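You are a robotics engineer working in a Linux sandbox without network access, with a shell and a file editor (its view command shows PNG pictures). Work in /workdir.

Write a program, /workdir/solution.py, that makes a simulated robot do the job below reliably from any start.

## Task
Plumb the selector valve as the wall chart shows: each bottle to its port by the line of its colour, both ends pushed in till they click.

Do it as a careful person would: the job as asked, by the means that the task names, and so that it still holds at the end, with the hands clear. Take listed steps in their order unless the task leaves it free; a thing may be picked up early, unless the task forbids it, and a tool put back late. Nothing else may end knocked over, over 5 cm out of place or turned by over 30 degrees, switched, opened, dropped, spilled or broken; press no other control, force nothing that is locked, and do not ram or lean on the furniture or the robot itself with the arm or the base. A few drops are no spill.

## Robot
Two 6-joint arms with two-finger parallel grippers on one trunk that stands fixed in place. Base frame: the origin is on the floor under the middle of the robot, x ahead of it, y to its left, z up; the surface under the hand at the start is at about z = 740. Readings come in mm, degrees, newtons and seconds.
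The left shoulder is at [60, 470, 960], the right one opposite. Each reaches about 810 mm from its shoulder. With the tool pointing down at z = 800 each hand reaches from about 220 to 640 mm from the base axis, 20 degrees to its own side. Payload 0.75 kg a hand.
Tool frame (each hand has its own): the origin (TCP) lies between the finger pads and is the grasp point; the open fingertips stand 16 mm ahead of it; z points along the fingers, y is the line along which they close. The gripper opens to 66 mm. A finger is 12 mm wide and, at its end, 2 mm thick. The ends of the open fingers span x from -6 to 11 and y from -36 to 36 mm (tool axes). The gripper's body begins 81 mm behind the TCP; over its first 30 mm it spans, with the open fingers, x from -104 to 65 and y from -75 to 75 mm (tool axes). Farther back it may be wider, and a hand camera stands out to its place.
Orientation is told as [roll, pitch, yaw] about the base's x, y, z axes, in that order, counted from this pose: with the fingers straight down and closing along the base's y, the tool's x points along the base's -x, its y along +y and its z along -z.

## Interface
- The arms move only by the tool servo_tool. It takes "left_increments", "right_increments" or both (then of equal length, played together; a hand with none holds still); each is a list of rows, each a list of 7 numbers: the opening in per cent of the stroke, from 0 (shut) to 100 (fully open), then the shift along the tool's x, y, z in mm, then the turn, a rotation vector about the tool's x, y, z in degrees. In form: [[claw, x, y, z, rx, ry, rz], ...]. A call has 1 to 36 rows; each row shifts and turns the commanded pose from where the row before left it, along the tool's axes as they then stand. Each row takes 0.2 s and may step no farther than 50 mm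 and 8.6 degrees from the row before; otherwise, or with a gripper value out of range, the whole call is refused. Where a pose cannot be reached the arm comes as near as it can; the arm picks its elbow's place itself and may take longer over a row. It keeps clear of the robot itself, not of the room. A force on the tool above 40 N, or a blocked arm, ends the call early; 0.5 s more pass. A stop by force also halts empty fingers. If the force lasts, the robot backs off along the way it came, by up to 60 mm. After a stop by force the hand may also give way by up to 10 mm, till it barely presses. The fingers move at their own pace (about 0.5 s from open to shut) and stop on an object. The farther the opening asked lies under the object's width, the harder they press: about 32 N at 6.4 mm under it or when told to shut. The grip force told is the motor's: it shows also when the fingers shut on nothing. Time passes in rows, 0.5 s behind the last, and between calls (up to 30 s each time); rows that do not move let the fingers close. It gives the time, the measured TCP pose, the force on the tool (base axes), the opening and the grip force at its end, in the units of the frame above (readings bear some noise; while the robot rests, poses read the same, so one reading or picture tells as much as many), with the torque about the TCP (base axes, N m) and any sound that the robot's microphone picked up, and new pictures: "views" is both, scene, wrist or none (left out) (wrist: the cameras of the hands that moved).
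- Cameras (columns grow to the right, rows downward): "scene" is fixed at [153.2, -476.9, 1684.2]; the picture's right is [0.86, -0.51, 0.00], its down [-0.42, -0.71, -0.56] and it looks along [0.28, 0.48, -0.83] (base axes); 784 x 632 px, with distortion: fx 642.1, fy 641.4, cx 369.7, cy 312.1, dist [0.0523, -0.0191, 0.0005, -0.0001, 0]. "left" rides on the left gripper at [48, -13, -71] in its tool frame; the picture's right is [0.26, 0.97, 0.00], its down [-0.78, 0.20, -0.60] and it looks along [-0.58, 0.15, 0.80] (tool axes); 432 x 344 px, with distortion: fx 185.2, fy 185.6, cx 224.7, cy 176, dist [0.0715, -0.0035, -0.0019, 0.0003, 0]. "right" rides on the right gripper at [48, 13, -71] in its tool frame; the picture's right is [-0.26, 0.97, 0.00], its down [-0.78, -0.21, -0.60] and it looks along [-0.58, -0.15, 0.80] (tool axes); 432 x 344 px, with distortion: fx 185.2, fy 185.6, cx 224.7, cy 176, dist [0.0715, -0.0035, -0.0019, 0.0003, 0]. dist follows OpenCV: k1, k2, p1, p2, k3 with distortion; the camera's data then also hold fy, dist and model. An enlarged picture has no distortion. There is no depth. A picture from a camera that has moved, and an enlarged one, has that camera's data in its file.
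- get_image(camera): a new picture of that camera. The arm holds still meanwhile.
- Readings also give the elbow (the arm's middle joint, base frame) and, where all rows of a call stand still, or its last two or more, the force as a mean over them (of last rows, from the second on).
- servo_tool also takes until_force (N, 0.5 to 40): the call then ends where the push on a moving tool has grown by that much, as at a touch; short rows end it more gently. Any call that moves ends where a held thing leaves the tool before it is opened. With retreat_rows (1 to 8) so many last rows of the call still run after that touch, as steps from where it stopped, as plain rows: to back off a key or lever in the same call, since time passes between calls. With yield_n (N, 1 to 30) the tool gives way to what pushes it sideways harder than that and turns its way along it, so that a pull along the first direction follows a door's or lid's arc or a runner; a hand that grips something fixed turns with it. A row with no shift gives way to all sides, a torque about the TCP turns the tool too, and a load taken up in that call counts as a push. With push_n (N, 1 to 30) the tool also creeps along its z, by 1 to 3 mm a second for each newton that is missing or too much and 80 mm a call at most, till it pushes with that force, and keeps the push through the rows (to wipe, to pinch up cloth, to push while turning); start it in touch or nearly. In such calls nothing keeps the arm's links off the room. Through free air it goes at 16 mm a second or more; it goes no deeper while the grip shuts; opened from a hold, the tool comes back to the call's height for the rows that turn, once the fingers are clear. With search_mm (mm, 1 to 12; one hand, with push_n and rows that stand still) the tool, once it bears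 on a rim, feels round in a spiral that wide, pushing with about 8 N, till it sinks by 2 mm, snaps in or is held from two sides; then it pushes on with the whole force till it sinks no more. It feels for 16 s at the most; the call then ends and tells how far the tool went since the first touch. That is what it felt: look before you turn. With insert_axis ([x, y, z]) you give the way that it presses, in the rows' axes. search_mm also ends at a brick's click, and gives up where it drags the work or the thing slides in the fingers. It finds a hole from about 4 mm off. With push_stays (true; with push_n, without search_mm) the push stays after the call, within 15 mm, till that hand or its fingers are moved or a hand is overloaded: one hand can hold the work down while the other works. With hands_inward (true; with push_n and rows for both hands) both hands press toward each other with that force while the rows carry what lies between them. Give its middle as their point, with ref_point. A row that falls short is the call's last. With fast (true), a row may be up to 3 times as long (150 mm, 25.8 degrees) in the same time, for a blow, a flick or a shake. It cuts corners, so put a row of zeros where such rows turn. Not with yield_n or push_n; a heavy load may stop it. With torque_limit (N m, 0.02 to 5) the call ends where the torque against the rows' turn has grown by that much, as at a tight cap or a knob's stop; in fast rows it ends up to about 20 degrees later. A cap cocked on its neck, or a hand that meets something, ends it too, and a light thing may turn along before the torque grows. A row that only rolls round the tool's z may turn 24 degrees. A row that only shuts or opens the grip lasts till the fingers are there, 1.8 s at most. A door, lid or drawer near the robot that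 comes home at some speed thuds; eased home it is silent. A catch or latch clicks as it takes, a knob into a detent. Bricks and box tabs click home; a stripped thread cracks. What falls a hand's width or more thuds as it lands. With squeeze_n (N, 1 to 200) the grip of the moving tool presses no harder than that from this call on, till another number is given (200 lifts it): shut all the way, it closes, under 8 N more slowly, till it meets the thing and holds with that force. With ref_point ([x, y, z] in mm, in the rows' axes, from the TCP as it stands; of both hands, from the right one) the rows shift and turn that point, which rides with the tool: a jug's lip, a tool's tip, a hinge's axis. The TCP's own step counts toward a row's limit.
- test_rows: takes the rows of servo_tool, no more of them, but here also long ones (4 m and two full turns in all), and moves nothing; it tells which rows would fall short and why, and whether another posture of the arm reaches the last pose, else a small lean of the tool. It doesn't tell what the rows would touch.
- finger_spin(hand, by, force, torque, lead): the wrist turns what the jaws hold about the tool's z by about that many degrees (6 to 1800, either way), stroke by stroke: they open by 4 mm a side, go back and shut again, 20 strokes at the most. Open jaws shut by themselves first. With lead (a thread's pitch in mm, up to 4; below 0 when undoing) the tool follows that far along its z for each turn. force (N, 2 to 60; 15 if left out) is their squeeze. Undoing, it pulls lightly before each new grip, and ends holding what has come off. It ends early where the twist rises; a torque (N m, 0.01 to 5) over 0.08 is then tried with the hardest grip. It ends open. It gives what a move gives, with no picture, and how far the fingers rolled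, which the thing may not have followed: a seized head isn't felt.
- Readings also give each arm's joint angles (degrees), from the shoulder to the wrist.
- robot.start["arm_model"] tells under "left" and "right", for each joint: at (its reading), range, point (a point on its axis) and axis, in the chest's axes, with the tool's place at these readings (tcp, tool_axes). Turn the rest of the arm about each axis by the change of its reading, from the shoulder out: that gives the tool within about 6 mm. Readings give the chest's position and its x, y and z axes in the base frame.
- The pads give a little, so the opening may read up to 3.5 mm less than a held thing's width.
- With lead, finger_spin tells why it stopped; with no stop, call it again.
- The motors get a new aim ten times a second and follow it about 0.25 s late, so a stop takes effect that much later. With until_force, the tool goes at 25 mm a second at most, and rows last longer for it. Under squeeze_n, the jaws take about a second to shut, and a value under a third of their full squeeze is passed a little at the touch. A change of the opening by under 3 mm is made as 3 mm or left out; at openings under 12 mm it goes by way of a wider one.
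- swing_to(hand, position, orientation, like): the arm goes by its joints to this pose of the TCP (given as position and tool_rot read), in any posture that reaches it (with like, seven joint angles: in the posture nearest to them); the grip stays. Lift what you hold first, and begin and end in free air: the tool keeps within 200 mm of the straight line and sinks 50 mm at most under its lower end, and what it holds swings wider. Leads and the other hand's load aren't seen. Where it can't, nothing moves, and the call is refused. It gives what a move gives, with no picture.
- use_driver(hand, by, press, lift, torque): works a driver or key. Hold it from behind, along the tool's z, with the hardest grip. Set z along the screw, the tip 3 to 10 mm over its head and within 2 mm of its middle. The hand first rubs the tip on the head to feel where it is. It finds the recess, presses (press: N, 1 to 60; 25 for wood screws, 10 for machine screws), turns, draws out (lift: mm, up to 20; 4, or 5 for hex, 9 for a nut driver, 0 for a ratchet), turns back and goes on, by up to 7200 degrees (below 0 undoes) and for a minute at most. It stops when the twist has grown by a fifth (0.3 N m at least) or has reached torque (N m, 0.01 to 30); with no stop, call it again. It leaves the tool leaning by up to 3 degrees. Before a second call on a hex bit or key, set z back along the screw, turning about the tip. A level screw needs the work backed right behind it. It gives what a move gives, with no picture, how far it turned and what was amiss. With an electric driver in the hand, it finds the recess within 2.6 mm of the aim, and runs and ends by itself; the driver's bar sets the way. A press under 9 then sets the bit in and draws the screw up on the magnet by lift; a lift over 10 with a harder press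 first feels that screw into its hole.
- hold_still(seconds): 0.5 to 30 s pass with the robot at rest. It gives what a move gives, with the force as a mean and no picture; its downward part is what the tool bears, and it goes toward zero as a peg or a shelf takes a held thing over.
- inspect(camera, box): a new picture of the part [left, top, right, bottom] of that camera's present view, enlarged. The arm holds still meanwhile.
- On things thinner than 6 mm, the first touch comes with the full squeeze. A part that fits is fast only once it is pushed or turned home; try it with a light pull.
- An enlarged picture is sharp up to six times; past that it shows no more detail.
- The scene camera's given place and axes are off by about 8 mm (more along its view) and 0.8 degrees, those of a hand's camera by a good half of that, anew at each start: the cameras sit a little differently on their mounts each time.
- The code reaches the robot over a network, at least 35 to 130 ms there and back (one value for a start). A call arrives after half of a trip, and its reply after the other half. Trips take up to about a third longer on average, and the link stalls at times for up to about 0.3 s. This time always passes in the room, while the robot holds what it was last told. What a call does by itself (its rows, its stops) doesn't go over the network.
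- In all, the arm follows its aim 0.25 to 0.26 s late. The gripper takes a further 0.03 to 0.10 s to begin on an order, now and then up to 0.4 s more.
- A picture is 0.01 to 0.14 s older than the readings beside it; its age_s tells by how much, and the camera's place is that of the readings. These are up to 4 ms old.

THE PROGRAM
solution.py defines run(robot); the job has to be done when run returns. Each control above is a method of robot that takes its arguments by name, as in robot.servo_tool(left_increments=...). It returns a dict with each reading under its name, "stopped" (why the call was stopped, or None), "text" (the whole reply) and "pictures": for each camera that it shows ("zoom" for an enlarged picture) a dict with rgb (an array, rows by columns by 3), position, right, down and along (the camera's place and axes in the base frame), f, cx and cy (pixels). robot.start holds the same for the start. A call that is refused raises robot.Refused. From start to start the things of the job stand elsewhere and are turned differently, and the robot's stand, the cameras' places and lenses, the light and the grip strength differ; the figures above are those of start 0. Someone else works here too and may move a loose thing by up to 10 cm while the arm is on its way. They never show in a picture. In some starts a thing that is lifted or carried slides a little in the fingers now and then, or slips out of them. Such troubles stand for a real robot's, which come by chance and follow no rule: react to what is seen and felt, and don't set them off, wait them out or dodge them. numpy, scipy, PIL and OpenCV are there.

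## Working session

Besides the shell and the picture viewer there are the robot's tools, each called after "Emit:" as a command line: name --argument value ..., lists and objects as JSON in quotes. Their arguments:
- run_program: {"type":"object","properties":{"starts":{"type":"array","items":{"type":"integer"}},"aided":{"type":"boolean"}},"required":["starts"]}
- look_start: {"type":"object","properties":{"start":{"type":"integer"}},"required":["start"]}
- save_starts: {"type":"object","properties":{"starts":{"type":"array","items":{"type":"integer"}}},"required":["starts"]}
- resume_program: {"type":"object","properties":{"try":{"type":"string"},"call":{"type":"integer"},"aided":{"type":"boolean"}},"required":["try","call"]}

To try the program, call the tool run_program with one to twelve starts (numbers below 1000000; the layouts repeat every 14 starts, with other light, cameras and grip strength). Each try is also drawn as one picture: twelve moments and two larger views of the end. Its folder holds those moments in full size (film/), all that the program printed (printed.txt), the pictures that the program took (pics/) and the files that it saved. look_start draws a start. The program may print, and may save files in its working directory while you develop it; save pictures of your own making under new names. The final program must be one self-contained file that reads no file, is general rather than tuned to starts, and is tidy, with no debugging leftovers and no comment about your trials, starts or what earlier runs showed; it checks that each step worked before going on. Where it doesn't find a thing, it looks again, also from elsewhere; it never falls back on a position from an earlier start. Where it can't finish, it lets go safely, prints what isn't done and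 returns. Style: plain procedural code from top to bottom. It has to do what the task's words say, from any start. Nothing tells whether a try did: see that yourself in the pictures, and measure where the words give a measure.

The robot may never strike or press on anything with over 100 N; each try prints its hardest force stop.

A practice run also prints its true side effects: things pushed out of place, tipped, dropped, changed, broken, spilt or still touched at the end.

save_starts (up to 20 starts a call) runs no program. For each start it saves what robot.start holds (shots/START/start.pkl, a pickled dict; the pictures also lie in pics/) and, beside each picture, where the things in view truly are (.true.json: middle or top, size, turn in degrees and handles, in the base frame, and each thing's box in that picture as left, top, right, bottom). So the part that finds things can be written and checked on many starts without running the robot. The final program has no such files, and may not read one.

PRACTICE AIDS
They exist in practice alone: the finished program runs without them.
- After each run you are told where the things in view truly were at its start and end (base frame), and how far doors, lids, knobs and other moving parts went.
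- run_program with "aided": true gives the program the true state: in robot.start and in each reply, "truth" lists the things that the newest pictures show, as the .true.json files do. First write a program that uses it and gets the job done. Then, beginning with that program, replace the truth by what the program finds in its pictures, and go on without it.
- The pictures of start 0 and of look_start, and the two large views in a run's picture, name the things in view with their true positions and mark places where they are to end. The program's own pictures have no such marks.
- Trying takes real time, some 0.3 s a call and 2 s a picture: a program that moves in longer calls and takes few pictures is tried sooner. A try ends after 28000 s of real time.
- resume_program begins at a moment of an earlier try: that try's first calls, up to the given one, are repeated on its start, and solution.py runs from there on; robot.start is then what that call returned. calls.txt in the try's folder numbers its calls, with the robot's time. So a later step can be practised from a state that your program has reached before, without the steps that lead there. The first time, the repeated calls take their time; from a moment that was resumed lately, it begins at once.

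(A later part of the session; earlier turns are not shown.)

```bash
cd /workdir && cat src/e_survey.py src/f_find.py src/g_grip.py
```

```text
# ---------------------------------------------------------------- getting to know the workplace

def rest_pose(hand):
    return np.array([280.0, 260.0 * SIDE[hand], 940.0]), tool_axes(45.0 * SIDE[hand], 0.0)


def find_fingertips(cell, hand):
    """Learn where a hand's camera truly sits from the fingertips that it sees against the table."""
    arm = cell.arms[hand]
    for x, y, yaw in ((300, 150, 0), (330, 220, 30), (270, 120, -20), (340, 260, 0), (360, 130, 20)):
        move(cell, {hand: (np.array([x, y * SIDE[hand], 960.0]), tool_axes(yaw * SIDE[hand], 0.0))})
        corners = placed(tool_pose(arm), [TIP - [0, arm.gap / 2, 0], TIP + [0, arm.gap / 2, 0]])
        shift = fingertip_shift(zoom(cell, hand, corners, 18), arm.gap)
        if shift is not None:
            arm.camera_shift = arm.camera_shift + shift
            return
    raise Trouble(f"the {hand} hand's camera does not show its fingertips")


def read_chart(cell):
    """The valve port that the wall chart gives for each colour."""
    for camera, y in (("scene", 0), ("right", 100), ("left", 100), ("right", 220), ("left", 220)):
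        if camera in HANDS:
            move(cell, {camera: (np.array([360.0, y * SIDE[camera], 1030.0]), tool_axes(0.0, 45.0))})
        badges = chart_badges(snap(cell, camera))
        if badges:
            spots = np.array([spot for _, spot in badges.values()])
            closer = chart_badges(zoom(cell, camera, np.r_[spots, spots + [0, 250, 0]], 90))
            badges = {colour: max((found[colour] for found in (badges, closer) if colour in found), key=lambda badge: badge[0].max())
                      for colour in {*badges, *closer}}
        if camera in HANDS:
            move(cell, {camera: rest_pose(camera)})
        ports = chart_ports(badges)
        if ports:
            return ports
    raise Trouble("the wall chart cannot be read")


def face_view(cell, hand, face, margin):
    half = FACES[FACE_OF[hand]]["width"] / 2
    return zoom(cell, hand, placed(face, list(product((-half, half), (-8, 42), [0]))), margin)


def sight_face(cell, hand, names, guess):
    """Look closely at a hand's face; gives its pose and the sighting, or None."""
    view = face_view(cell, hand, guess, 22)
    fit = fit_face(view, FACE_OF[hand], names, guess, FACE_UNKNOWN)
    view.image = None
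    return fit and (fit[0], (view, *fit[1:]))


def search_face(cell, hand):
    """Find the station or the valve from afar, and the order of its marks."""
    kind = FACE_OF[hand]
    for x, y, z, yaw in ((340, 150, 950, 0), (340, 220, 930, 0), (330, 80, 930, 0), (290, 150, 960, 15), (370, 150, 960, -15)):
        travel(cell, {hand: (np.array([x, y * SIDE[hand], z], float), tool_axes(yaw * SIDE[hand], 35.0))})
        ahead = [[x_ahead, y_ahead * SIDE[hand], TABLE + 50] for x_ahead in (430, 570) for y_ahead in (y - 150, y + 150)]
        for look in (lambda: snap(cell, hand), lambda: zoom(cell, hand, np.array(ahead, float))):
            for names, guess in face_guesses(look(), kind, cell.names.get(hand))[:3]:
                found = sight_face(cell, hand, names, guess)
                if found:
                    cell.names[hand] = names
                    return found
    raise Trouble(f"the {kind} is not to be seen")


def survey(cell, hand):
    """Look at a hand's face from several sides, to learn both its pose and the errors of that arm."""
    arm = cell.arms[hand]
    for _ in range(3):
        face, sighting = search_face(cell, hand)
        arm.sightings = [sighting]
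        cell.faces[hand], misfit = calibrate(arm, face)
        for right, up, out, yaw, tilt, lean in ((0, 70, 130, 0, 20, 10), (-90, 75, 85, -10, 28, 0), (-80, 120, 75, 10, 32, 25),
                                                (90, 120, 120, -10, 18, 0), (90, 75, 85, 10, 28, 25), (0, 90, 70, 0, 35, -5)):
            face = cell.faces[hand]
            pose = placed(face, [right, up, out]), tool_axes(heading(-face[1][:, 2]) + yaw, tilt, -lean * SIDE[hand])
            if ease(cell, hand, pose) < 12:
                continue
            travel(cell, {hand: pose})
            found = sight_face(cell, hand, cell.names[hand], face)
            if found:
                arm.sightings.append(found[1])
                cell.faces[hand], misfit = calibrate(arm, face)
        if len(arm.sightings) >= 4 and misfit < 1.6:
            return
    raise Trouble(f"the views of the {FACE_OF[hand]} do not agree")


def keep_face(cell, hand, face):
    """Note where on the table a face has been moved to."""
    cell.faces[hand] = np.r_[face[0][:2], cell.faces[hand][0][2]], face_axes(heading(-face[1][:, 2]))


def check_face(cell, hand):
    """A hand's face as it is seen from where the hand is, or None.  If it has been moved, its new pose is kept."""
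    kind, names, known = FACE_OF[hand], cell.names[hand], cell.faces[hand]
    view = face_view(cell, hand, known, 12)
    near, far = (fit_face(view, kind, names, known, spread) for spread in (FACE_KNOWN, FACE_MOVED))
    note("   face", hand, [fit and (len(fit[1]), chain(inverse(known), fit[0])[0], round(float(turn_vector(fit[0][1] @ known[1].T)[2]), 1)) for fit in (near, far)])
    if not near and not far:
        for _, guess in face_guesses(snap(cell, hand), kind, names)[:3]:
            guess = np.r_[guess[0][:2], known[0][2]], guess[1]
            far = far or fit_face(face_view(cell, hand, guess, 22), kind, names, guess, FACE_MOVED)
    if far and (not near or len(far[1]) >= len(near[1]) and np.any(miss(far[0], known) > np.array([5.0, 2.5]))):
        keep_face(cell, hand, far[0])
        note("   FACE MOVED", cell.faces[hand][0])
        return far[0][0], cell.faces[hand][1]
    return near and (near[0][0], known[1])


def view_face(cell, hand):
    """Take an empty hand to one place after another from which it sees its whole face; yields the face as seen."""
    cell.arms[hand].claw = 100.0
    seen = False
    for right, up, out, tilt in ((0, 125, 70, 25), (-50, 135, 80, 25), (50, 135, 80, 25), (0, 110, 130, 25)):
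        face = cell.faces[hand]
        poses = [(placed(face, [right, up, out]), tool_axes(heading(-face[1][:, 2]), tilt, -lean * SIDE[hand])) for lean in (0, 12, 25)]
        pose = max(poses, key=lambda pose: min(ease(cell, hand, pose), 25.0))
        if ease(cell, hand, pose) > 12:
            travel(cell, {hand: pose})
            face = check_face(cell, hand)
            if face:
                seen = True
                yield face
    if not seen:
        keep_face(cell, hand, search_face(cell, hand)[0])
        yield check_face(cell, hand) or cell.faces[hand]

# ---------------------------------------------------------------- finding plugs

LYING_SPREAD = np.array([8, 4, 4, 2, 3, 3, 7.0])
HELD_SPREAD = np.array([2, 2.5, 0.7, 2.5, 2, 12, 1.5])
STANDING_SPREAD = np.array([1.0, 3.5, 0.7, 0.7, 15, 2, 2])
GOOD_FIT = 1.5
FAIR_FIT = 1.3                          # enough where the fingers or a socket tell that the plug is there
SCANS = ((330, 200, 900, 80, -5), (300, 130, 930, 10, -5), (400, 250, 930, 80, -15), (270, 250, 930, 40, -15),
         (300, 20, 930, -20, -10), (300, 200, 900, 0, 5))


def other(hand):
    return HANDS[1 - HANDS.index(hand)]


def socket_index(cell, hand, colour):
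    return cell.names[hand].index(colour if hand == "left" else cell.ports[colour])


def socket_of(cell, hand, colour, face=None):
    """The frame of the socket for this hand's end of a line."""
    return chain(face or cell.faces[hand], (socket_place(FACE_OF[hand], socket_index(cell, hand, colour)), np.eye(3)))


def plug_at(socket, lean, place):
    """The pose of a plug that points square at a socket, with its pin's end at a place in the socket's frame."""
    return placed(socket, np.add(place, [0, 0, PIN_END])), turn([0, 0, heading(-socket[1][:, 2])]) @ turn([lean, 0, 0])


def lying_level(cell, hand):
    return cell.faces[hand][0][2] - SOCKET_HEIGHT + PLUG_RADIUS - 2


def scan_pose(hand, scan):
    x, y, z, yaw, tilt = scan
    return np.array([x, y * SIDE[hand], z], float), tool_axes(yaw * SIDE[hand], tilt)


def refit(cell, hand, colour, plug, spread):
    """Look closely at a plug whose pose is roughly known; gives its pose and how well that fits."""
    return best_fit(zoom(cell, hand, placed(plug, PLUG_BOX), 2 + 1.5 * spread[1]), colour, [plug, plug], spread)


def lying_guesses(cell, hand, view, colour):
    """Where plugs of a colour seem to lie on the open table, this hand's end first."""
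    guesses = [guess for guess in plug_guesses(view, colour, lying_level(cell, hand))
               if clearance(cell, np.linspace(view.pose[0], guess[0], 30)) > 0]
    return sorted(guesses[:3], key=lambda guess: -SIDE[hand] * guess[0][1])


def other_lines(view, colour, level):
    """Points of the table that lines of the other colours cover."""
    covered = np.max([tint(view.image, name) for name in HUES if name != colour], axis=0)[::2, ::2] > 0.6
    directions = rays(view, np.r_[[view.centre], 2 * np.argwhere(covered)[:, ::-1]])[1:]
    return view.pose[0] + directions * (level - view.pose[0][2]) / np.minimum(directions[:, 2:], -0.1)


def far_to_near(cell):
    """The colours in the order in which no line has to be carried over a loose one."""
    ahead = {colour: [] for colour in HUES}
    for hand in HANDS:
        missing = set(HUES)
        for scan in SCANS[:3]:
            if missing:
                travel(cell, {hand: scan_pose(hand, scan)})
                view = snap(cell, hand)
            for colour in sorted(missing):
                for place, _ in lying_guesses(cell, hand, view, colour)[:1]:
                    if SIDE[hand] * place[1] > 0:
                        ahead[colour].append(place[0])
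                        missing.remove(colour)
        travel(cell, {hand: rest_pose(hand)})
    note("ahead", {c: np.round(a) for c, a in ahead.items()})
    return sorted(HUES, key=lambda colour: -np.mean(ahead[colour] or [0.0]))


def find_lying(cell, hand, colour):
    """The pose of a loose plug on the table that is this hand's to take."""
    arm, partner = cell.arms[hand], cell.arms[other(hand)]
    both_loose = partner.held is None and (partner.hand, colour) not in cell.seated
    arm.claw = 100.0
    for pose in (scan_pose(hand, scan) for scan in SCANS):
        if ease(cell, hand, pose) < 15 or np.linalg.norm(pose[0] - tool_pose(partner)[0]) < 260:
            continue
        travel(cell, {hand: pose})
        view = snap(cell, hand)
        for guess in lying_guesses(cell, hand, view, colour):
            if both_loose and SIDE[hand] * guess[0][1] < -40 or np.linalg.norm(guess[0] - tool_pose(partner)[0]) < 60:
                continue
            plug, quality = refit(cell, hand, colour, guess, LYING_SPREAD * [2, 1.5, 1.5, 2, 1, 1, 2])
            note("   seen", hand, colour, plug[0], round(heading(plug[1][:, 0])), round(quality, 2), round(lying_level(cell, hand), 1))
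            if quality > GOOD_FIT and abs(plug[0][2] - lying_level(cell, hand)) < 18:
                arm.clutter = other_lines(view, colour, plug[0][2])
                return plug
    raise Trouble(f"the {hand} hand finds no loose {colour} plug")


def standing_plug(cell, hand, colour, socket):
    """The pose of a plug of this colour that is seen in a socket, and how far it stands out from home; or None."""
    plug, quality = refit(cell, hand, colour, plug_at(socket, 0.0, (0, 0, HOME + 1)), STANDING_SPREAD)
    pin = placed(chain(inverse(socket), plug), [PIN_END, 0, 0])
    note("   standing", hand, colour, pin - [0, 0, HOME], round(quality, 2))
    return (plug, pin[2] - HOME) if quality > FAIR_FIT and np.hypot(*pin[:2]) < 5 else None


def find_standing(cell, hand, colour):
    """The pose of a plug of this colour in any socket of a hand's face, or None."""
    for face in view_face(cell, hand):
        view = snap(cell, hand)
        colouring = tint(view.image, colour)
        for index in range(5):
            socket = chain(face, (socket_place(FACE_OF[hand], index), np.eye(3)))
            body = placed(socket, np.linspace((0, 0, 10), (0, 0, 30), 8))
            found = sample(colouring, project(view, [body])).mean() > 0.5 and standing_plug(cell, hand, colour, socket)
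            if found:
                return found[0]
    return None


def check_seats(cell, hand, colours):
    """Look which of these plugs stand home in their sockets, and keep account of them."""
    doubtful = set(colours)
    for face in view_face(cell, hand):
        for colour in sorted(doubtful):
            found = standing_plug(cell, hand, colour, socket_of(cell, hand, colour, face))
            if found and found[1] < 1.0:
                doubtful.remove(colour)
                cell.seated.add((hand, colour))
        if not doubtful:
            return
    cell.seated -= {(hand, colour) for colour in doubtful}
    print(f"not seen home in the {FACE_OF[hand]}:", ", ".join(sorted(doubtful)))

# ---------------------------------------------------------------- taking and laying down

def plainest_first(tilts, leans, skews):
    return sorted(product(tilts, leans, skews), key=lambda style: 0.5 * style[0] + abs(style[1]) + 0.7 * min(abs(style[2]), 30))


# Ways to take a plug, as (tilt, lean, skew): those fit for pushing it in, and those that only serve to shift it.
WORKING_GRIPS = plainest_first((30, 38, 46), (0, -10, 10), (0, -10, 10))
SOCKET_GRIPS = plainest_first((30, 38), (0, -15, 15, -30, 30, -45, 45), (0,))
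SHIFTING_GRIPS = plainest_first((5, 25, 45), (0, -12, 12, -24, 24, -32, 32), (0, -18, 18, 180))


def grip_pose(plug, style, up=0.0):
    """Where the tool takes a level plug, or waits so many mm above that."""
    tilt, lean, skew = style
    yaw = heading(plug[1][:, 0]) + skew
    axes, sideways = tool_axes(yaw, tilt, lean), np.sin(np.radians(lean))
    tip = [-6.0 - 0.4 * max(up - 12, 0), -up * sideways, up - 5.5 + 10 * abs(sideways)]
    return plug[0] + turn([0, 0, yaw]) @ tip - axes @ TIP, axes


def grip_ease(cell, hand, plug, style):
    return min(ease(cell, hand, grip_pose(plug, style, up)) for up in (0, 55))


def grip_style(cell, hand, plug, styles, least):
    """The plainest of these ways to take a plug that leaves the arm enough room, or None."""
    style = max(styles, key=lambda style: min(grip_ease(cell, hand, plug, style), 10.0))
    note("   style", style, round(grip_ease(cell, hand, plug, style), 1))
    return style if grip_ease(cell, hand, plug, style) > least else None


def gripping(arm):
    return arm.claw == 0 and 10.0 < arm.gap < 14.8


def take(cell, hand, colour, plug, style):
    """Come down on a plug, looking again at each stage, and shut the fingers on it."""
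    arm = cell.arms[hand]
    arm.claw = 50.0
    travel(cell, {hand: grip_pose(plug, style, 55)})
    for up, claw, within in ((12, 50.0, 2.5), (0, 34.0, 1.3), (0, 34.0, 2.0)):
        plug, quality = refit(cell, hand, colour, plug, LYING_SPREAD * (0.5 if arm.claw < 50 else 1.0))
        note("   plug", up, plug[0], turn_vector(turn([0, 0, -heading(plug[1][:, 0])]) @ plug[1]), round(quality, 2))
        if quality < FAIR_FIT:
            raise Trouble(f"the {colour} plug is not where it was")
        arm.claw = claw
        settle(cell, hand, grip_pose(plug, style, up), within)
    note("   miss", chain(inverse(grip_pose(plug, style)), tool_pose(arm))[0])
    place, axes = chain(inverse(tool_pose(arm)), plug)
    set_claw(cell, hand, 0.0)
    note("   gap", arm.gap, place)
    if not gripping(arm):
        raise Trouble(f"the {hand} hand did not get the {colour} plug")
    along, across = unit(axes[:, 0] * [1, 0, 1]), np.array([0.0, -np.sign(axes[0, 0]), 0.0])
    arm.held = place * [1, 0, 1], np.array([along, across, np.cross(along, across)]).T


def check_hold(cell, hand, colour):
    """See how the plug sits in the fingers now."""
    arm = cell.arms[hand]
    for spread in (HELD_SPREAD, 2 * HELD_SPREAD, 3 * HELD_SPREAD):
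        if not gripping(arm):
            break
        plug, quality = refit(cell, hand, colour, chain(tool_pose(arm), arm.held), spread)
        note("   held", hand, chain(inverse(tool_pose(arm)), plug)[0], turn_vector(chain(inverse(tool_pose(arm)), plug)[1]), round(quality, 2), arm.gap)
        if quality > (GOOD_FIT if spread is HELD_SPREAD else FAIR_FIT):
            arm.held = chain(inverse(tool_pose(arm)), plug)
            return
    raise Trouble(f"the {hand} hand has lost hold of the {colour} plug")


def draw_back(cell, hands, back, up):
    """Move the held plugs back along their line, so that it stays slack, and up."""
    goals = {}
    for hand in hands:
        arm = cell.arms[hand]
        position, axes = tool_pose(arm)
        goals[hand] = position + up * UP - back * (axes @ arm.held[1])[:, 0], axes
    move(cell, goals, 12 if up else 6)


def let_go(cell, hand):
    """Open the fingers a little and raise them off the plug."""
    arm = cell.arms[hand]
    arm.held = None
    set_claw(cell, hand, 34.0)
    position, axes = tool_pose(arm)
    move(cell, {hand: (position - 25 * axes[:, 2], axes)}, 10)
    homeward = unit(arm.points[1] - position) + UP
    move(cell, {hand: (position - 35 * axes[:, 2] + 22 * homeward, axes)}, 15)


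def parking_pose(cell, hand, colour):
    """The tool's pose for laying the held plug down close by, clear of the other lines and easy to take again."""
    arm, partner = cell.arms[hand], cell.arms[other(hand)]
    position, axes = chain(tool_pose(arm), arm.held)
    axes = swing(axes[:, 0], axes[:, 0] * [1, 1, 0]) @ axes
    far_end = tool_pose(partner)[0] if partner.held else socket_of(cell, partner.hand, colour)[0]
    anchored = partner.held or (partner.hand, colour) in cell.seated
    outermost = SIDE[hand] * cell.faces[hand][0][1] + FACES[FACE_OF[hand]]["width"] / 2 + 10
    options = []
    for x, y, yaw in product(range(-150, 151, 25), range(-150, 151, 25), range(-90, 91, 30)):
        place = np.array([position[0] + x, position[1] + y, lying_level(cell, hand)])
        taut = np.linalg.norm(place - far_end) > max(400.0, np.linalg.norm(position - far_end))
        if SIDE[hand] * place[1] < outermost and not (anchored and taut):
            crowded = (np.linalg.norm(arm.clutter - place, axis=1) < 25).any()
            options.append((np.linalg.norm([x, y, 1.5 * yaw]) + 70 * crowded, place, turn([0, 0, yaw]) @ axes))
    best, most = None, 0.0
    for _, place, axes in sorted(options, key=lambda option: option[0]):
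        pose = chain((place + 8 * UP, axes), inverse(arm.held))
        merit = min(room(cell, grip_pose((place, axes), WORKING_GRIPS[0])), clearance(cell, [place]) - 25)
        if merit > most:
            merit = min(merit, grip_ease(cell, hand, (place, axes), WORKING_GRIPS[0]), 10 + ease(cell, hand, pose))
        if merit > most and ease(cell, hand, pose) > 3:
            best, most = pose, merit
        if most > 22:
            break
    if best is None:
        raise Trouble(f"the {hand} hand has nowhere to lay the {colour} plug")
    note("   park", chain(best, arm.held)[0], round(heading(chain(best, arm.held)[1][:, 0])), round(most))
    return best


def lay_down(cell, hand, colour):
    position, axes = parking_pose(cell, hand, colour)
    travel(cell, {hand: (position + 25 * UP, axes)}, 15)
    move(cell, {hand: (position, axes)}, 10)
    let_go(cell, hand)


def pick_up(cell, hand, colour):
    """Get a working grip on this hand's end of a line; a plug that lies awkwardly is shifted first."""
    plug = (hand, colour) in cell.tried and find_standing(cell, hand, colour)
    if plug:
        style = grip_style(cell, hand, plug, SOCKET_GRIPS, 2)
        if not style:
            raise Trouble(f"the {hand} hand has no room to take the {colour} plug out again")
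        take(cell, hand, colour, plug, style)
        draw_back(cell, [hand], 30, 0)
        return
    partner = cell.arms[other(hand)]
    for _ in range(4):
        plug = find_lying(cell, hand, colour)
        if partner.held and np.linalg.norm(plug[0] - tool_pose(partner)[0]) < 280:
            raise Trouble(f"the {colour} plugs lie too close together for both hands")
        style = grip_style(cell, hand, plug, WORKING_GRIPS, 5)
        if style:
            take(cell, hand, colour, plug, style)
            return
        style = grip_style(cell, hand, plug, SHIFTING_GRIPS, 2)
        if not style:
            break
        take(cell, hand, colour, plug, style)
        draw_back(cell, [hand], 5, 25)
        lay_down(cell, hand, colour)
    raise Trouble(f"the {hand} hand has no room to take the {colour} plug")


def drag_line(cell, hand):
    """Pull a line some way over the table by its held end, which draws the loose end out of its corner; then slacken it."""
    position, axes = tool_pose(cell.arms[hand])
    for share in (1.0, 0.7, 0.4):
        taut, slack = ((position + share * np.array([400 - position[0], out * SIDE[hand], 0]) + (TABLE + 70 - position[2]) * UP, axes)
                       for out in (55, -15))
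        if min(ease(cell, hand, taut), ease(cell, hand, slack)) > 10:
            draw_back(cell, [hand], 0, 20)
            for goal in (taut, slack):
                travel(cell, {hand: goal}, 12)
            return
```

```bash
cd /workdir && cat src/h_plug.py src/i_job.py; cat lib.py drv.py res.py; cat dev.py exp.py
```

```text
# ---------------------------------------------------------------- pushing a plug in

LOOKOUTS = ((0.4, 100, 50), (0.9, 115, 80), (0.0, 115, 65))     # share of the way to the face's middle, up, out


def socket_pose(arm, socket, lean, place):
    return chain(plug_at(socket, lean, place), inverse(arm.held))


def pin_place(arm, socket):
    return placed(chain(inverse(socket), chain(tool_pose(arm), arm.held)), [PIN_END, 0, 0])


def easiest_lean(cell, hand, socket, places):
    """How far the hand leans sideways to hold its plug at these places with the most ease."""
    arm = cell.arms[hand]

    def leeway(lean):
        poses = [socket_pose(arm, socket, lean, place) for place in places]
        return min(min(freedom(arm, pose), 5 + clearance(cell, placed(pose, BULK))) for pose in poses)

    lean = max((-SIDE[hand] * lean for lean in range(-10, 46, 5)), key=lambda lean: min(leeway(lean), 20.0) - 0.3 * abs(lean))
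    note("   lean", lean, round(leeway(lean)))
    if leeway(lean) < 2:
        raise Trouble(f"the {hand} hand has no room at its socket")
    return lean


def lookout_pose(cell, hand, colour, lookout):
    """A pose over a socket from which the hand sees the face past the plug that it holds."""
    socket = socket_of(cell, hand, colour)
    place = np.array(lookout) * [placed(inverse(socket), cell.faces[hand][0])[0], 1, 1]
    return socket_pose(cell.arms[hand], socket, easiest_lean(cell, hand, socket, [place]), place)


def carry(cell, hand, colour):
    """Bring a hand's plug over its socket; the other hand keeps its end out of the way with the line slack."""
    goals = {hand: lookout_pose(cell, hand, colour, LOOKOUTS[0])}
    partner = cell.arms[other(hand)]
    if partner.held:
        work = placed(socket_of(cell, hand, colour), [0, 50, 40])
        socket = socket_of(cell, partner.hand, colour)
        poses = [socket_pose(partner, socket, 0.0, (right, 70, out)) for right in range(-260, 261, 20) for out in (80, 130)]
        goals[partner.hand] = min((pose for pose in poses if SIDE[hand] * (work - pose[0])[1] > 0), key=lambda pose: (
            abs(np.linalg.norm(pose[0] - work) - 340) + 10 * max(20 - ease(cell, partner.hand, pose), 0)))
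    travel(cell, goals, 15)


def sight_socket(cell, hand, colour):
    """The frame of the socket for the held plug, as it is seen now."""
    for lookout in LOOKOUTS:
        pose = lookout_pose(cell, hand, colour, lookout)
        if miss(tool_pose(cell.arms[hand]), pose)[0] > 15:
            travel(cell, {hand: pose}, 15)
        face = check_face(cell, hand)
        if face:
            return socket_of(cell, hand, colour, face)
    raise Trouble(f"the {FACE_OF[hand]} is not to be seen where it stood")


def aiming_place(arm, lean):
    """Where the pin waits in front of a socket so that the camera sees the hole over the plug."""
    out = 16.0
    sight = placed(inverse(arm.held), arm.mount[0] + arm.camera_shift) - [PLUG_HALF, 0, PLUG_RADIUS]
    slope = (out + PIN_END - PLUG_HALF) * sight / sight[0]
    _, left, up = turn([lean, 0, 0]) @ [0.0, -slope[1], min(0.0, -11.0 - PLUG_RADIUS - slope[2])]
    return -left, up, out


def aim_at_hole(cell, hand, socket):
    """The socket's frame, shifted across the line of sight to where its hole is seen; or None."""
    view = zoom(cell, hand, [socket[0]], 15)
    holes = find_sockets(*flatten(view, socket, (-12, 12), (-12, 12), 4.0), FACE_OF[hand], 4.0, close=True)
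    note("   hole", [(round(float(q), 2), p) for q, p in holes])
    if not holes:
        return None
    shift = socket[1][:, :2] @ holes[0][1]
    sight = unit(socket[0] + shift - view.pose[0])
    return socket[0] + shift - sight * (shift @ sight), socket[1]


def push_home(cell, hand, socket, lean):
    """Feel the pin into the hole and push it home; tells whether it clicked.

    The last push is short and brisk, since a slow one of the same force would slide the box over the table.
    """
    arm, inward = cell.arms[hand], -socket[1][:, 2]
    cell.heard = ""
    pin = pin_place(arm, socket)
    for force in (0.0, 2.0, 3.5, 5.0, 6.5, 8.0, 9.0):
        hindrance = press(cell, hand, socket_pose(arm, socket, lean, (0, 0, pin[2] - 1.5)), force * inward)
        pin = pin_place(arm, socket)
        note("   push", force, pin, arm.force @ socket[1])
        if hindrance or pin[2] < -1.5:
            break
    for stroke, more in ((9.0, 8.0), (10.0, 15.0), (11.0, 22.0), (12.0, 28.0)):
        if hindrance or "snap" in cell.heard or not HOME - 2 < pin[2] < 4 or np.hypot(*pin[:2]) > 4:
            break
        push = pressing(arm, socket_pose(arm, socket, lean, pin - [0, 0, stroke]), (force + more) * inward)
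        rest = pressing(arm, socket_pose(arm, socket, lean, pin - [0, 0, 3]), 0.7 * force * inward)
        hindrance = drive(cell, {hand: [push, rest, rest]}, fast=True)
        pin = pin_place(arm, socket)
        note("   jab", stroke, pin, arm.force @ socket[1])
    press(cell, hand, socket_pose(arm, socket, lean, pin), np.zeros(3))
    return "snap" in cell.heard and "pop" not in cell.heard


def plug_in(cell, hand, colour):
    """Push the held plug into its socket till it clicks, let go and see that it stays."""
    arm = cell.arms[hand]
    for attempt in range(4):
        socket = sight_socket(cell, hand, colour)
        check_hold(cell, hand, colour)
        if not -14 < placed(inverse(arm.held), TIP)[0] < 2:
            raise Trouble(f"the {colour} plug has slid too far in the {hand} hand")
        lean = easiest_lean(cell, hand, socket, [(0, 0, HOME), (0, 30, 24)])
        travel(cell, {hand: socket_pose(arm, socket, lean, (0, 30, 24))}, 15)
        move(cell, {hand: socket_pose(arm, socket, lean, aiming_place(arm, lean))}, 8)
        check_hold(cell, hand, colour)
        hole = aim_at_hole(cell, hand, socket)
        if hole or attempt > 0:
            socket = hole or socket
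            for out in (8, 3):
                move(cell, {hand: socket_pose(arm, socket, lean, (0, 0, out))}, 4)
            cell.tried.add((hand, colour))
            if push_home(cell, hand, socket, lean):
                let_go(cell, hand)
                check_seats(cell, hand, [colour])
                return
            move(cell, {hand: socket_pose(arm, socket, lean, (*pin_place(arm, socket)[:2], 16))}, 6)
    raise Trouble(f"the {colour} plug does not click into the {FACE_OF[hand]}")

# ---------------------------------------------------------------- the job

def worked(step, *arguments):
    """Carry out a step and tell whether it worked."""
    try:
        step(*arguments)
    except Trouble as trouble:
        print(trouble)
        note("TROUBLE", step.__name__, trouble)
        return False
    return True


def withdraw(cell, hand, colour):
    """Lay down what a hand holds, and take it to its place of rest."""
    arm = cell.arms[hand]
    if arm.held and gripping(arm):
        worked(lay_down, cell, hand, colour)
    if arm.claw < 100:
        worked(let_go, cell, hand)
    arm.claw = 100.0
    worked(travel, cell, {hand: rest_pose(hand)})
    worked(swing_to, cell, hand, rest_pose(hand))


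def open_ends(cell, colour):
    return [hand for hand in HANDS if (hand, colour) not in cell.seated]


def holders(cell):
    return [hand for hand in HANDS if cell.arms[hand].held]


def take_line(cell, colour):
    """Take up the open ends of a line, both at once if that can be done."""
    for attempt, hand in product(range(4), open_ends(cell, colour)):
        if hand in holders(cell):
            continue
        note(colour, "pick", hand)
        if attempt >= 2 and holders(cell):
            worked(drag_line, cell, other(hand))
        if not worked(pick_up, cell, hand, colour):
            withdraw(cell, hand, colour)
    if holders(cell):
        draw_back(cell, holders(cell), 25, 60)
    for hand in holders(cell):
        if not worked(check_hold, cell, hand, colour):
            withdraw(cell, hand, colour)


def plumb(cell, colour):
    """Plug in the open ends of a line.  An end that is lost or will not go in is taken up anew."""
    for _ in range(4):
        if not open_ends(cell, colour):
            return
        worked(take_line, cell, colour)
        if not holders(cell):
            return
        for hand in holders(cell):
            note(colour, "insert", hand)
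            if worked(carry, cell, hand, colour):
                worked(plug_in, cell, hand, colour)
            withdraw(cell, hand, colour)


def prepare(cell):
    """Read the chart, and find the station and the valve."""
    for hand in HANDS:
        swing_to(cell, hand, rest_pose(hand))
    cell.ports = read_chart(cell)
    note(cell.ports)
    for hand in HANDS:
        find_fingertips(cell, hand)
        survey(cell, hand)
        note(hand, len(cell.arms[hand].sightings), cell.arms[hand].errors, cell.faces[hand][0], heading(-cell.faces[hand][1][:, 2]))
        travel(cell, {hand: rest_pose(hand)})


def plumb_all(cell):
    prepare(cell)
    order = far_to_near(cell)
    checkpoint(cell, "ready", order=order)
    for _ in range(3):
        for colour in order:
            plumb(cell, colour)
            checkpoint(cell, colour, order=order)
        for hand in HANDS:
            worked(check_seats, cell, hand, [colour for colour in order if (hand, colour) in cell.tried])
            withdraw(cell, hand, None)
        if len(cell.seated) == 2 * len(HUES):
            return


def run(robot):
    robot = begin(robot)
    cell = new_cell(robot)
    if not worked(plumb_all, cell):
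        for hand in HANDS:
            withdraw(cell, hand, None)
    missing = [f"{colour} at the {FACE_OF[hand]}" for colour in HUES for hand in open_ends(cell, colour)]
    print("not done: " + ", ".join(missing) if missing else "all five lines are plugged in at both ends")
    note("END", missing)
import glob, pickle, os, time, json
for _f in sorted(glob.glob('/workdir/src/*.py')): exec(compile(open(_f).read(),_f,'exec'))
from dev import Rec, load, pics_of, rgb, logto
np.set_printoptions(suppress=True,linewidth=200,precision=2)
def cell_of(start): return new_cell(SimpleNamespace(start=start))
def draw_plug(im,view,plug,col=(255,255,255)):
    P,T,N1,N2=PLUG_EDGES; eye=(view.pose[0]-plug[0])@plug[1]
    seen=np.maximum(((eye-P)*N1).sum(1),((eye-P)*N2).sum(1))>0
    for p in project(view,placed(plug,P[seen])): cv2.circle(im,tuple(int(x) for x in np.clip(np.round(p*16),-1e6,1e6)),12,col,-1,cv2.LINE_AA,4)
    a,b=np.round(project(view,placed(plug,[[13,0,0],[23,0,0]]))).astype(int); cv2.line(im,tuple(map(int,a)),tuple(map(int,b)),(0,255,255),1)
def bgr(view): return np.clip(view.image,0,255).astype(np.uint8)[:,:,::-1].copy()
def start_of(run):
    s=load(run)[0][2]
    for i,cam,p,r in pics_of(run):
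        if i==0: s['pictures'][cam]=rgb(p)
    return s
def checkpoint(cell,name,**extra):
    d={k:v for k,v in vars(cell).items() if k!='robot'}
    st=dict(cell.robot.start)
    pickle.dump((d,st,extra,cell.robot.n),open(f'ck_{name}_{cell.robot.n}.pkl','wb'))
def restore(robot,path):
    d,st,extra,n=pickle.load(open(path,'rb')); now=robot.start; robot.start=st
    return SimpleNamespace(robot=robot,**d),extra
def brief(text):
    keep=[l for l in text.splitlines() if not l.startswith(('left_','right_','chest','time_s')) and 'joints allow' not in l]
    return ' | '.join(keep)
def truth(k):
    T={}
    for cam in ('scene','left','right'):
        for x in json.load(open(f'/workdir/shots/{k}/pics/000_{cam}.true.json'))['things']: T[(x['name'],tuple(x['centre']))]=x
    return list(T.values())
def faces_of(T):
    F={}
    for x in T:
        for kind,n in (('station','bottle station'),('valve','selector valve')):
            if x['name']==n:
                yaw=(x['yaw']+90+90)%180-90; A=face_axes(yaw); F[kind]=(np.array([*x['centre'][:2],780])+50*A[:,2],A)
    return F
_LOG={}
def note(*a):
    if 'f' not in _LOG: _LOG['f']=open('out.txt','w')
    r=_LOG.get('robot'); print(r.n if r else '',*a,file=_LOG['f'],flush=True)
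def begin(robot):
    _LOG.clear(); robot=Rec(robot); _LOG['robot']=robot; return robot
import sys; sys.path.insert(0,'/workdir')
import lib, traceback
def run(robot):
    try: lib.run(robot)
    except Exception:
        lib.note(traceback.format_exc()); raise
# usage: res.py RUNPREFIX...   summary of runs
import sys,glob,re
for a in sys.argv[1:]:
  for run in sorted(glob.glob(f'/workdir/runs/{a}*')):
    L=open(run+'/out.txt').read().splitlines()
    jabs=[l.split()[2] for l in L if ' jab ' in l]
    print('==',run.split('/')[-1],'jabs',' '.join(j[:-2] for j in jabs),'| parks',sum(' park ' in l for l in L),'| detours',sum(' detour' in l for l in L))
    for l in L:
        if re.search(r'TROUBLE|SHORT|MOVED|END|Error|hole \[\]|Traceback',l) or 'HEARD' in l and 'snap' not in l: print('   ',l[:230])
import numpy as np, cv2, os, sys, pickle, time
from scipy.spatial.transform import Rotation as Rot
R0 = np.diag([-1.0, 1.0, -1.0])
def rpy(a): return Rot.from_euler('xyz', a, degrees=True).as_matrix() @ R0
def pose(r, h): return np.array(r[h+'_position']), rpy(r[h+'_tool_rot'])
def rows_to(p0,Ra,p1,Rb,claw,step=25,ang=6):
    rv = Rot.from_matrix(Ra.T@Rb).as_rotvec(degrees=True)
    n = int(max(1,np.ceil(np.linalg.norm(p1-p0)/step),np.ceil(np.linalg.norm(rv)/ang)))
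    rows=[]; R=Ra
    for i in range(n):
        rows.append([claw,*(R.T@(p1-p0)/n),*(rv/n)])
        R=R@Rot.from_rotvec(rv/n,degrees=True).as_matrix()
    return [[float(x) for x in r] for r in rows]
class Rec:
    """records every call and reply"""
    cap=750
    def __init__(s,robot):
        s._r=robot; s.start=robot.start; s.Refused=robot.Refused; s.n=0
        s.f=open('log.pkl','wb'); s._put('start',{},robot.start)
    def _put(s,name,kw,r):
        r2=dict(r); r2['pictures']={c:{k:v for k,v in p.items() if k!='rgb'} for c,p in r.get('pictures',{}).items()}
        pickle.dump((name,kw,r2),s.f); s.f.flush()
    def __getattr__(s,name):
        f=getattr(s._r,name)
        def g(**kw):
            if s.n>=s.cap: raise RuntimeError('call cap')
            r=f(**kw); s.n+=1; s._put(name,kw,r); return r
        return g
def load(run):
    out=[]; f=open(run+'/log.pkl','rb')
    while True:
        try: out.append(pickle.load(f))
        except EOFError: return out
def getpic(run,log,i,cam=None):
    ps=log[i][2]['pictures']; cam=cam or list(ps)[0]
    p=dict(ps[cam]); p['rgb']=cv2.imread(f'{run}/pics/{i:03d}_{cam}.png')[:,:,::-1].copy(); return p
import glob
def pics_of(run):
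    """all pictures of a run in order: list of (call index, camera, picture dict, reply)"""
    log=load(run); files=sorted(glob.glob(run+'/pics/*.png')); out=[]
    groups={}
    for f in files: groups.setdefault(os.path.basename(f).split('_')[0],[]).append(f)
    keys=sorted(groups,key=int); k=0
    for i,(name,kw,r) in enumerate(log):
        if 'left_position' in r: last=r
        if not r['pictures']: continue
        if k>=len(keys): break
        for cam,p in r['pictures'].items():
            p=dict(p); p['file']=f'{run}/pics/{keys[k]}_{cam}.png'
            out.append((i,cam,p,last))
        k+=1
    return out
def rgb(p):
    p['rgb']=cv2.imread(p['file'])[:,:,::-1].copy(); return p
def logto(path='out.txt'):
    f=open(path,'w')
    def L(*a): print(*a,file=f,flush=True)
    return L
import lib
from lib import *
def setup(robot,path):
    robot=begin(robot); cell,ex=restore(robot,path); return cell,ex
def box_truth(cell,hand,colour):
    r=cell.robot.get_image(camera=hand)
    return [(t['name'][:5],t['centre'],t['yaw']) for t in r['truth'] if ('valve' if hand=='right' else 'station') in t['name'] or colour+' conn' in t['name']]
def pull_out(cell,hand,socket,lean):
    arm=cell.arms[hand]
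    move(cell,{hand:socket_pose(arm,socket,lean,(*pin_place(arm,socket)[:2],22))},6)
def approach(cell,hand,colour):
    arm=cell.arms[hand]
    socket=sight_socket(cell,hand,colour); check_hold(cell,hand,colour)
    lean=easiest_lean(cell,hand,socket,[(0,0,HOME),(0,30,24)])
    travel(cell,{hand:socket_pose(arm,socket,lean,(0,30,24))},15)
    move(cell,{hand:socket_pose(arm,socket,lean,aiming_place(arm,lean))},8)
    check_hold(cell,hand,colour); socket=aim_at_hole(cell,hand,socket) or socket
    for out in (8,3): move(cell,{hand:socket_pose(arm,socket,lean,(0,0,out))},4)
    return socket,lean
def enter(cell,hand,socket,lean):
    arm=cell.arms[hand]; pin=pin_place(arm,socket)
    for force in (0.0,2.0,3.5,5.0,6.5,8.0,9.0):
        press(cell,hand,socket_pose(arm,socket,lean,(0,0,pin[2]-1.5)),-force*socket[1][:,2]); pin=pin_place(arm,socket)
        if pin[2]<-1.5: break
    note('  entered',force,pin,arm.force@socket[1]); return force
def pulse(cell,hand,socket,lean,force,base,stroke=5,rows=1):
    arm=cell.arms[hand]; p=pin_place(arm,socket); n=-socket[1][:,2]
    go=pressing(arm,socket_pose(arm,socket,lean,p-[0,0,stroke]),force*n); rest=pressing(arm,socket_pose(arm,socket,lean,p-[0,0,1.5]),base*n)
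    d=np.linalg.norm(go[0]-tool_pose(arm)[0])
    r=drive(cell,{hand:[go]*rows+[rest,rest]},fast=True)
    note('  PULSE',force,base,round(d),p,'->',pin_place(arm,socket),'F',arm.force@socket[1],r)
```

```bash
cd /workdir && python res.py 030 028 && grep -h " seen " runs/030*/out.txt runs/028*/out.txt | awk '{print $(NF-1)}' | sort -n | uniq -c
```

```text
== 030_start0 jabs 9 9 9 9 9 9 9 9 9 9 | parks 1 | detours 0
    457 END []
== 030_start1 jabs 9 9 9 9 9 9 9 9 9 | parks 2 | detours 0
    479 END []
== 030_start3 jabs 9 9 9 9 9 9 9 9 9 9 | parks 5 | detours 0
    202    FACE MOVED [491.43 -52.36 793.12]
    540 END []
== 030_start5 jabs 9 9 10 9 9 10 9 9 10 9 9 9 10 9 9 9 9 | parks 2 | detours 0
    118    FACE MOVED [ 527.92 -167.85  790.32]
    190    FACE MOVED [ 537.49 -163.97  790.32]
    526 END []
== 030_start6 jabs 9 9 9 10 9 9 9 9 10 9 9 10 9 | parks 0 | detours 0
    440 END []
== 030_start7 jabs 9 9 9 9 9 9 9 9 9 9 | parks 3 | detours 0
    474 END []
== 028_start0 jabs 9 12 16 9 12 16 9 9 12 9 9 12 16 9 12 16 9 12 16 9 9 12 16 9 12 16 9 12 9 9 9 9 12 16 9 12 16 9 12 16 9 12 16 9 12 16 9 12 16 | parks 13 | detours 1
    97    hole []
    320 TROUBLE plug_in the left hand has no room at its socket
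    361    FACE MOVED [503.79 113.39 780.06]
    364    FACE MOVED [507.85 106.81 785.02]
    413    hole []
    463 TROUBLE plug_in the purple plug does not click into the station
    536    hole []
    586 TROUBLE plug_in the purple plug does not click into the station
    639 TROUBLE plug_in the left hand has lost hold of the purple plug
    903    hole []
    922    hole []
    952 TROUBLE plug_in the purple plug does not click into the station
    1002    hole []
    1009    hole []
    1028    hole []
    1058 TROUBLE plug_in the purple plug does not click into the station
    1115    hole []
    1162 TROUBLE plug_in the left hand has no room at its socket
    1287 TROUBLE plug_in the purple plug does not click into the station
    1376 TROUBLE plug_in the left hand has no room at its socket
    1483    hole []
    1494 TROUBLE plug_in the purple plug does not click into the station
    1529 TROUBLE pick_up the left hand finds no loose purple plug
    1556 TROUBLE pick_up the left hand finds no loose purple plug
    1604 TROUBLE plug_in the left hand has lost hold of the purple plug
    1672    hole []
    1690    hole []
    1722 TROUBLE plug_in the purple plug does not click into the station
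    1759 END ['purple at the station']
== 028_start2 jabs 9 9 9 9 12 9 9 9 9 9 9 12 | parks 2 | detours 0
    215    FACE MOVED [536.18 -68.32 795.17]
    406    SHORT stopped in row 3 (right hand): the held thing left the tool; the commanded pose is now the measured one
    406 TROUBLE pick_up a move ended early: stopped in row 3 (right hand): the held thing left the tool; the commanded pose is now the measured one
    437 TROUBLE pick_up the right hand cannot reach [305. -10. 834.]
    438 TROUBLE let_go the right hand cannot reach [306.  -9. 814.]
    522 END []
== 028_start4 jabs 9 9 9 9 9 9 9 9 9 9 | parks 1 | detours 0
    341    SHORT left hand out of reach, approached as far as the arm can: row 7 (row 7: the arm would meet the robot's body; short by 15.0 mm and 4.0 degrees)
    341 TROUBLE pick_up a move ended early: out of reach
    382    SHORT left hand out of reach, approached as far as the arm can: row 7 (row 7: the arm would meet the robot's body; short by 13.0 mm and 4.0 degrees)
    382 TROUBLE pick_up a move ended early: out of reach
    472 END []
== 028_start8 jabs 9 9 9 9 9 9 9 9 9 9 | parks 2 | detours 0
    484 END []
      1 0.75
      2 0.76
      1 0.79
      1 0.85
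      1 0.87
      1 0.88
      1 0.9
      1 0.91
      1 0.92
      2 0.98
      2 0.99
      1 1.0
      1 1.04
      1 1.05
      1 1.07
      2 1.08
      1 1.15
      1 1.22
      3 1.35
      1 1.41
      1 1.43
      1 1.44
      1 1.46
      1 1.48
      1 1.5
      2 1.51
      1 1.54
      2 1.55
      1 1.58
      1 1.59
      3 1.61
      2 1.62
      2 1.63
      4 1.64
      5 1.65
      5 1.66
      9 1.67
      6 1.68
      7 1.69
      7 1.7
      5 1.71
      6 1.72
      3 1.73
      8 1.74
     13 1.75
      6 1.76
      4 1.77
      5 1.78
      9 1.79
      5 1.8
      3 1.81
      3 1.82
      1 1.83
      2 1.84
      2 1.85
      1 1.86
```

```bash
cd /workdir && grep -H " seen " runs/030*/out.txt runs/028*/out.txt | awk '$(NF-1)<1.72' | cut -c1-200; nproc
```

```text
runs/030_start0/out.txt:47    seen left blue [400.96 215.84 751.26] 89 1.68 751.4
runs/030_start0/out.txt:130    seen right yellow [ 335.96 -879.43  759.73] -177 1.07 762.8
runs/030_start0/out.txt:195    seen left purple [334.4  217.51 751.34] 90 1.64 751.4
runs/030_start0/out.txt:270    seen left red [270.61 210.48 749.03] 92 1.69 751.4
runs/030_start0/out.txt:349    seen left green [219.6  263.23 711.64] 96 1.35 751.4
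runs/030_start0/out.txt:352    seen left green [239.85 248.9  752.14] 92 1.7 751.4
runs/030_start0/out.txt:368    seen left green [312.68 245.14 750.41] 88 1.7 751.4
runs/030_start1/out.txt:49    seen left blue [466.31 241.07 744.34] 84 1.48 750.2
runs/030_start1/out.txt:206    seen left purple [321.38 289.12 752.39] 91 1.67 750.2
runs/030_start1/out.txt:357    seen left green [238.23 240.93 751.42] 91 1.66 750.2
runs/030_start1/out.txt:377    seen left green [332.58 238.27 752.07] 69 1.71 750.2
runs/030_start3/out.txt:45    seen left blue [379.39 349.03 752.41] 91 1.69 749.1
runs/030_start3/out.txt:58    seen right blue [ 560.73 -694.68  762.62] 57 0.76 757.6
runs/030_start3/out.txt:59    seen right blue [ 414.73 -128.54  729.47] 93 1.35 757.6
runs/030_start3/out.txt:62    seen right blue [ 563.18 -701.9   757.62] -91 0.79 757.6
runs/030_start3/out.txt:63    seen right blue [ 566.87 -658.71  768.76] 23 0.76 757.6
runs/030_start3/out.txt:125    seen left yellow [334.19 312.81 754.61] 90 1.7 749.1
runs/030_start3/out.txt:141    seen right yellow [ 363.71 -878.85  754.86] -49 0.91 757.6
runs/030_start3/out.txt:142    seen right yellow [ 355.85 -886.37  753.68] -84 0.98 757.6
runs/030_start3/out.txt:208    seen left purple [296.42 343.68 754.67] 91 1.69 749.1
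runs/030_start3/out.txt:220    seen right purple [ 308.18 -135.98  749.39] 91 1.59 757.6
runs/030_start3/out.txt:238    seen right purple [357.66 -41.39 758.39] -151 1.63 757.6
runs/030_start3/out.txt:342    seen left red [259.15 320.85 753.59] 89 1.71 749.1
runs/030_start3/out.txt:416    seen left green [223.96 285.38 754.02] 87 1.65 749.1
runs/030_start3/out.txt:432    seen left green [319.11 282.88 752.34] 83 1.69 749.1
runs/030_start3/out.txt:442    seen right green [ 209.62 -185.11  750.18] -97 1.64 757.6
runs/030_start5/out.txt:64    seen right blue [ 592.29 -809.88  755.06] -140 0.75 754.8
runs/030_start5/out.txt:65    seen right blue [ 433.11 -206.46  755.  ] -90 1.68 754.8
runs/030_start5/out.txt:124    seen left yellow [415.68 215.15 752.45] 87 1.71 754.7
runs/030_start5/out.txt:135    seen right yellow [ 431.87 -298.26  711.51] 122 1.08 754.8
runs/030_start5/out.txt:395    seen left green [511.2  226.49 758.6 ] 0 1.68 754.7
runs/030_start5/out.txt:407    seen right green [ 300.55 -128.19  751.51] 83 1.61 754.8
runs/030_start5/out.txt:425    seen right green [ 349.79 -104.41  756.94] -127 1.65 754.8
runs/030_start6/out.txt:56    seen left blue [492.17 132.8  678.41] 23 1.0 753.8
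runs/030_start6/out.txt:71    seen right blue [ 464.57 -338.9   747.7 ] -84 1.5 752.6
runs/030_start6/out.txt:285    seen left red [318.07 134.53 753.28] 74 1.58 753.8
runs/030_start6/out.txt:354    seen left green [253.26 212.71 751.61] 83 1.67 753.8
runs/030_start7/out.txt:47    seen left blue [403.58 319.29 754.83] 88 1.67 750.8
runs/030_start7/out.txt:126    seen right yellow [ 335.67 -855.37  752.32] -88 1.08 760.5
runs/030_start7/out.txt:187    seen left purple [325.15 311.14 753.9 ] 90 1.67 750.8
runs/030_start7/out.txt:270    seen right red [ 289.71 -134.76  755.13] 90 1.61 760.5
runs/030_start7/out.txt:288    seen right red [ 350.59 -113.69  762.95] -145 1.66 760.5
runs/030_start7/out.txt:304    seen right red [ 298.83 -129.63  764.24] -105 1.04 760.5
runs/030_start7/out.txt:368    seen left green [244.94 288.31 751.75] 90 1.35 750.8
runs/030_start7/out.txt:371    seen left green [245.63 286.25 752.9 ] 90 1.65 750.8
runs/030_start7/out.txt:381    seen right green [ 243.6  -195.08  755.92] -87 1.66 760.5
runs/028_start0/out.txt:47    seen left blue [403.92 215.72 748.48] 90 1.64 749.2
runs/028_start0/out.txt:173    seen right yellow [ 336.01 -885.22  755.28] -177 0.99 762.4
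runs/028_start0/out.txt:236    seen left purple [337.56 216.85 749.17] 90 1.64 749.2
runs/028_start0/out.txt:376    seen left purple [449.08  30.03 753.31] -15 1.65 749.5
runs/028_start0/out.txt:496    seen left purple [432.32  37.13 750.14] -27 1.55 749.5
runs/028_start0/out.txt:619    seen left purple [468.28  -9.85 732.32] -35 1.51 749.5
runs/028_start0/out.txt:652    seen left red [273.49 209.24 747.33] 93 1.68 749.5
runs/028_start0/out.txt:726    seen left green [239.85 248.12 748.75] 92 1.46 749.5
runs/028_start0/out.txt:729    seen left green [242.19 249.28 751.22] 92 1.69 749.5
runs/028_start0/out.txt:742    seen right green [ 248.46 -225.69  756.78] -86 1.71 762.4
runs/028_start0/out.txt:868    seen left purple [429.84  75.54 750.98] 8 1.66 749.5
runs/028_start0/out.txt:985    seen left purple [397.3   43.46 750.49] 45 1.65 749.5
runs/028_start0/out.txt:1087    seen left purple [445.17 -90.05 723.35] 103 1.15 749.5
runs/028_start0/out.txt:1094    seen left purple [429.5  -66.41 753.84] -86 1.54 749.5
runs/028_start0/out.txt:1195    seen left purple [449.02  43.11 753.61] -21 1.69 749.5
runs/028_start0/out.txt:1341    seen left purple [435.56  96.86 753.67] 43 1.51 749.5
runs/028_start0/out.txt:1403    seen left purple [466.84  52.01 714.25] 168 0.99 749.5
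runs/028_start0/out.txt:1410    seen left purple [438.56  53.51 755.46] 9 1.69 749.5
runs/028_start0/out.txt:1527    seen left purple [484.23  25.58 713.5 ] -32 1.44 749.5
runs/028_start0/out.txt:1554    seen left purple [485.77  25.41 711.61] -32 1.43 749.5
runs/028_start0/out.txt:1581    seen left purple [456.5   24.06 749.26] -30 1.55 749.5
runs/028_start0/out.txt:1635    seen left purple [388.52  80.91 746.46] 45 0.9 749.5
runs/028_start0/out.txt:1638    seen left purple [444.72  43.84 755.58] 18 1.68 749.5
runs/028_start2/out.txt:58    seen right yellow [ 488.94 -138.19  714.17] 86 0.88 760.2
runs/028_start2/out.txt:124    seen left blue [444.92 289.33 758.28] 53 1.67 755.9
runs/028_start2/out.txt:221    seen left purple [316.65 264.44 756.43] 87 1.66 755.9
runs/028_start2/out.txt:231    seen right purple [ 440.82 -186.77  759.48] -94 1.67 759.7
runs/028_start2/out.txt:297    seen left red [261.26 320.   756.4 ] 92 1.7 755.9
runs/028_start2/out.txt:369    seen left green [227.61 300.16 756.21] 86 1.67 755.9
runs/028_start2/out.txt:385    seen left green [303.72 320.39 756.72] 82 1.71 755.9
runs/028_start2/out.txt:395    seen right green [ 206.06 -147.99  752.64] -98 1.7 759.7
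runs/028_start2/out.txt:445    seen right green [285.64 -37.51 756.6 ] -80 1.67 759.7
runs/028_start4/out.txt:62    seen right blue [ 423.97 -282.42  753.01] -93 1.41 749.9
runs/028_start4/out.txt:125    seen left yellow [371.7  223.26 754.82] 89 1.7 753.0
runs/028_start4/out.txt:196    seen left purple [334.32 251.65 753.91] 84 1.63 753.0
runs/028_start4/out.txt:340    seen left green [205.08 218.88 752.59] 93 1.62 753.0
runs/028_start4/out.txt:349    seen right green [ 227.25 -259.89  749.53] -86 0.98 749.9
runs/028_start4/out.txt:381    seen left green [205.4  210.13 752.43] 99 1.62 753.0
runs/028_start8/out.txt:57    seen left blue [479.26 373.7  753.17] 86 1.7 750.4
runs/028_start8/out.txt:93    seen right blue [449.49 -84.57 762.64] -31 1.61 759.1
runs/028_start8/out.txt:164    seen right yellow [ 343.1  -841.4   757.01] -42 0.87 759.1
runs/028_start8/out.txt:165    seen right yellow [ 328.2  -767.56  753.96] 123 0.92 759.1
runs/028_start8/out.txt:166    seen right yellow [ 372.09 -124.93  745.91] 93 1.22 759.1
runs/028_start8/out.txt:230    seen left purple [327.59 278.06 752.05] 88 1.67 750.4
runs/028_start8/out.txt:312    seen right red [ 271.34 -112.85  709.3 ] 1 1.05 759.1
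runs/028_start8/out.txt:377    seen left green [243.62 306.32 729.74] 107 0.85 750.4
runs/028_start8/out.txt:380    seen left green [243.86 290.78 752.96] 90 1.68 750.4
2
```

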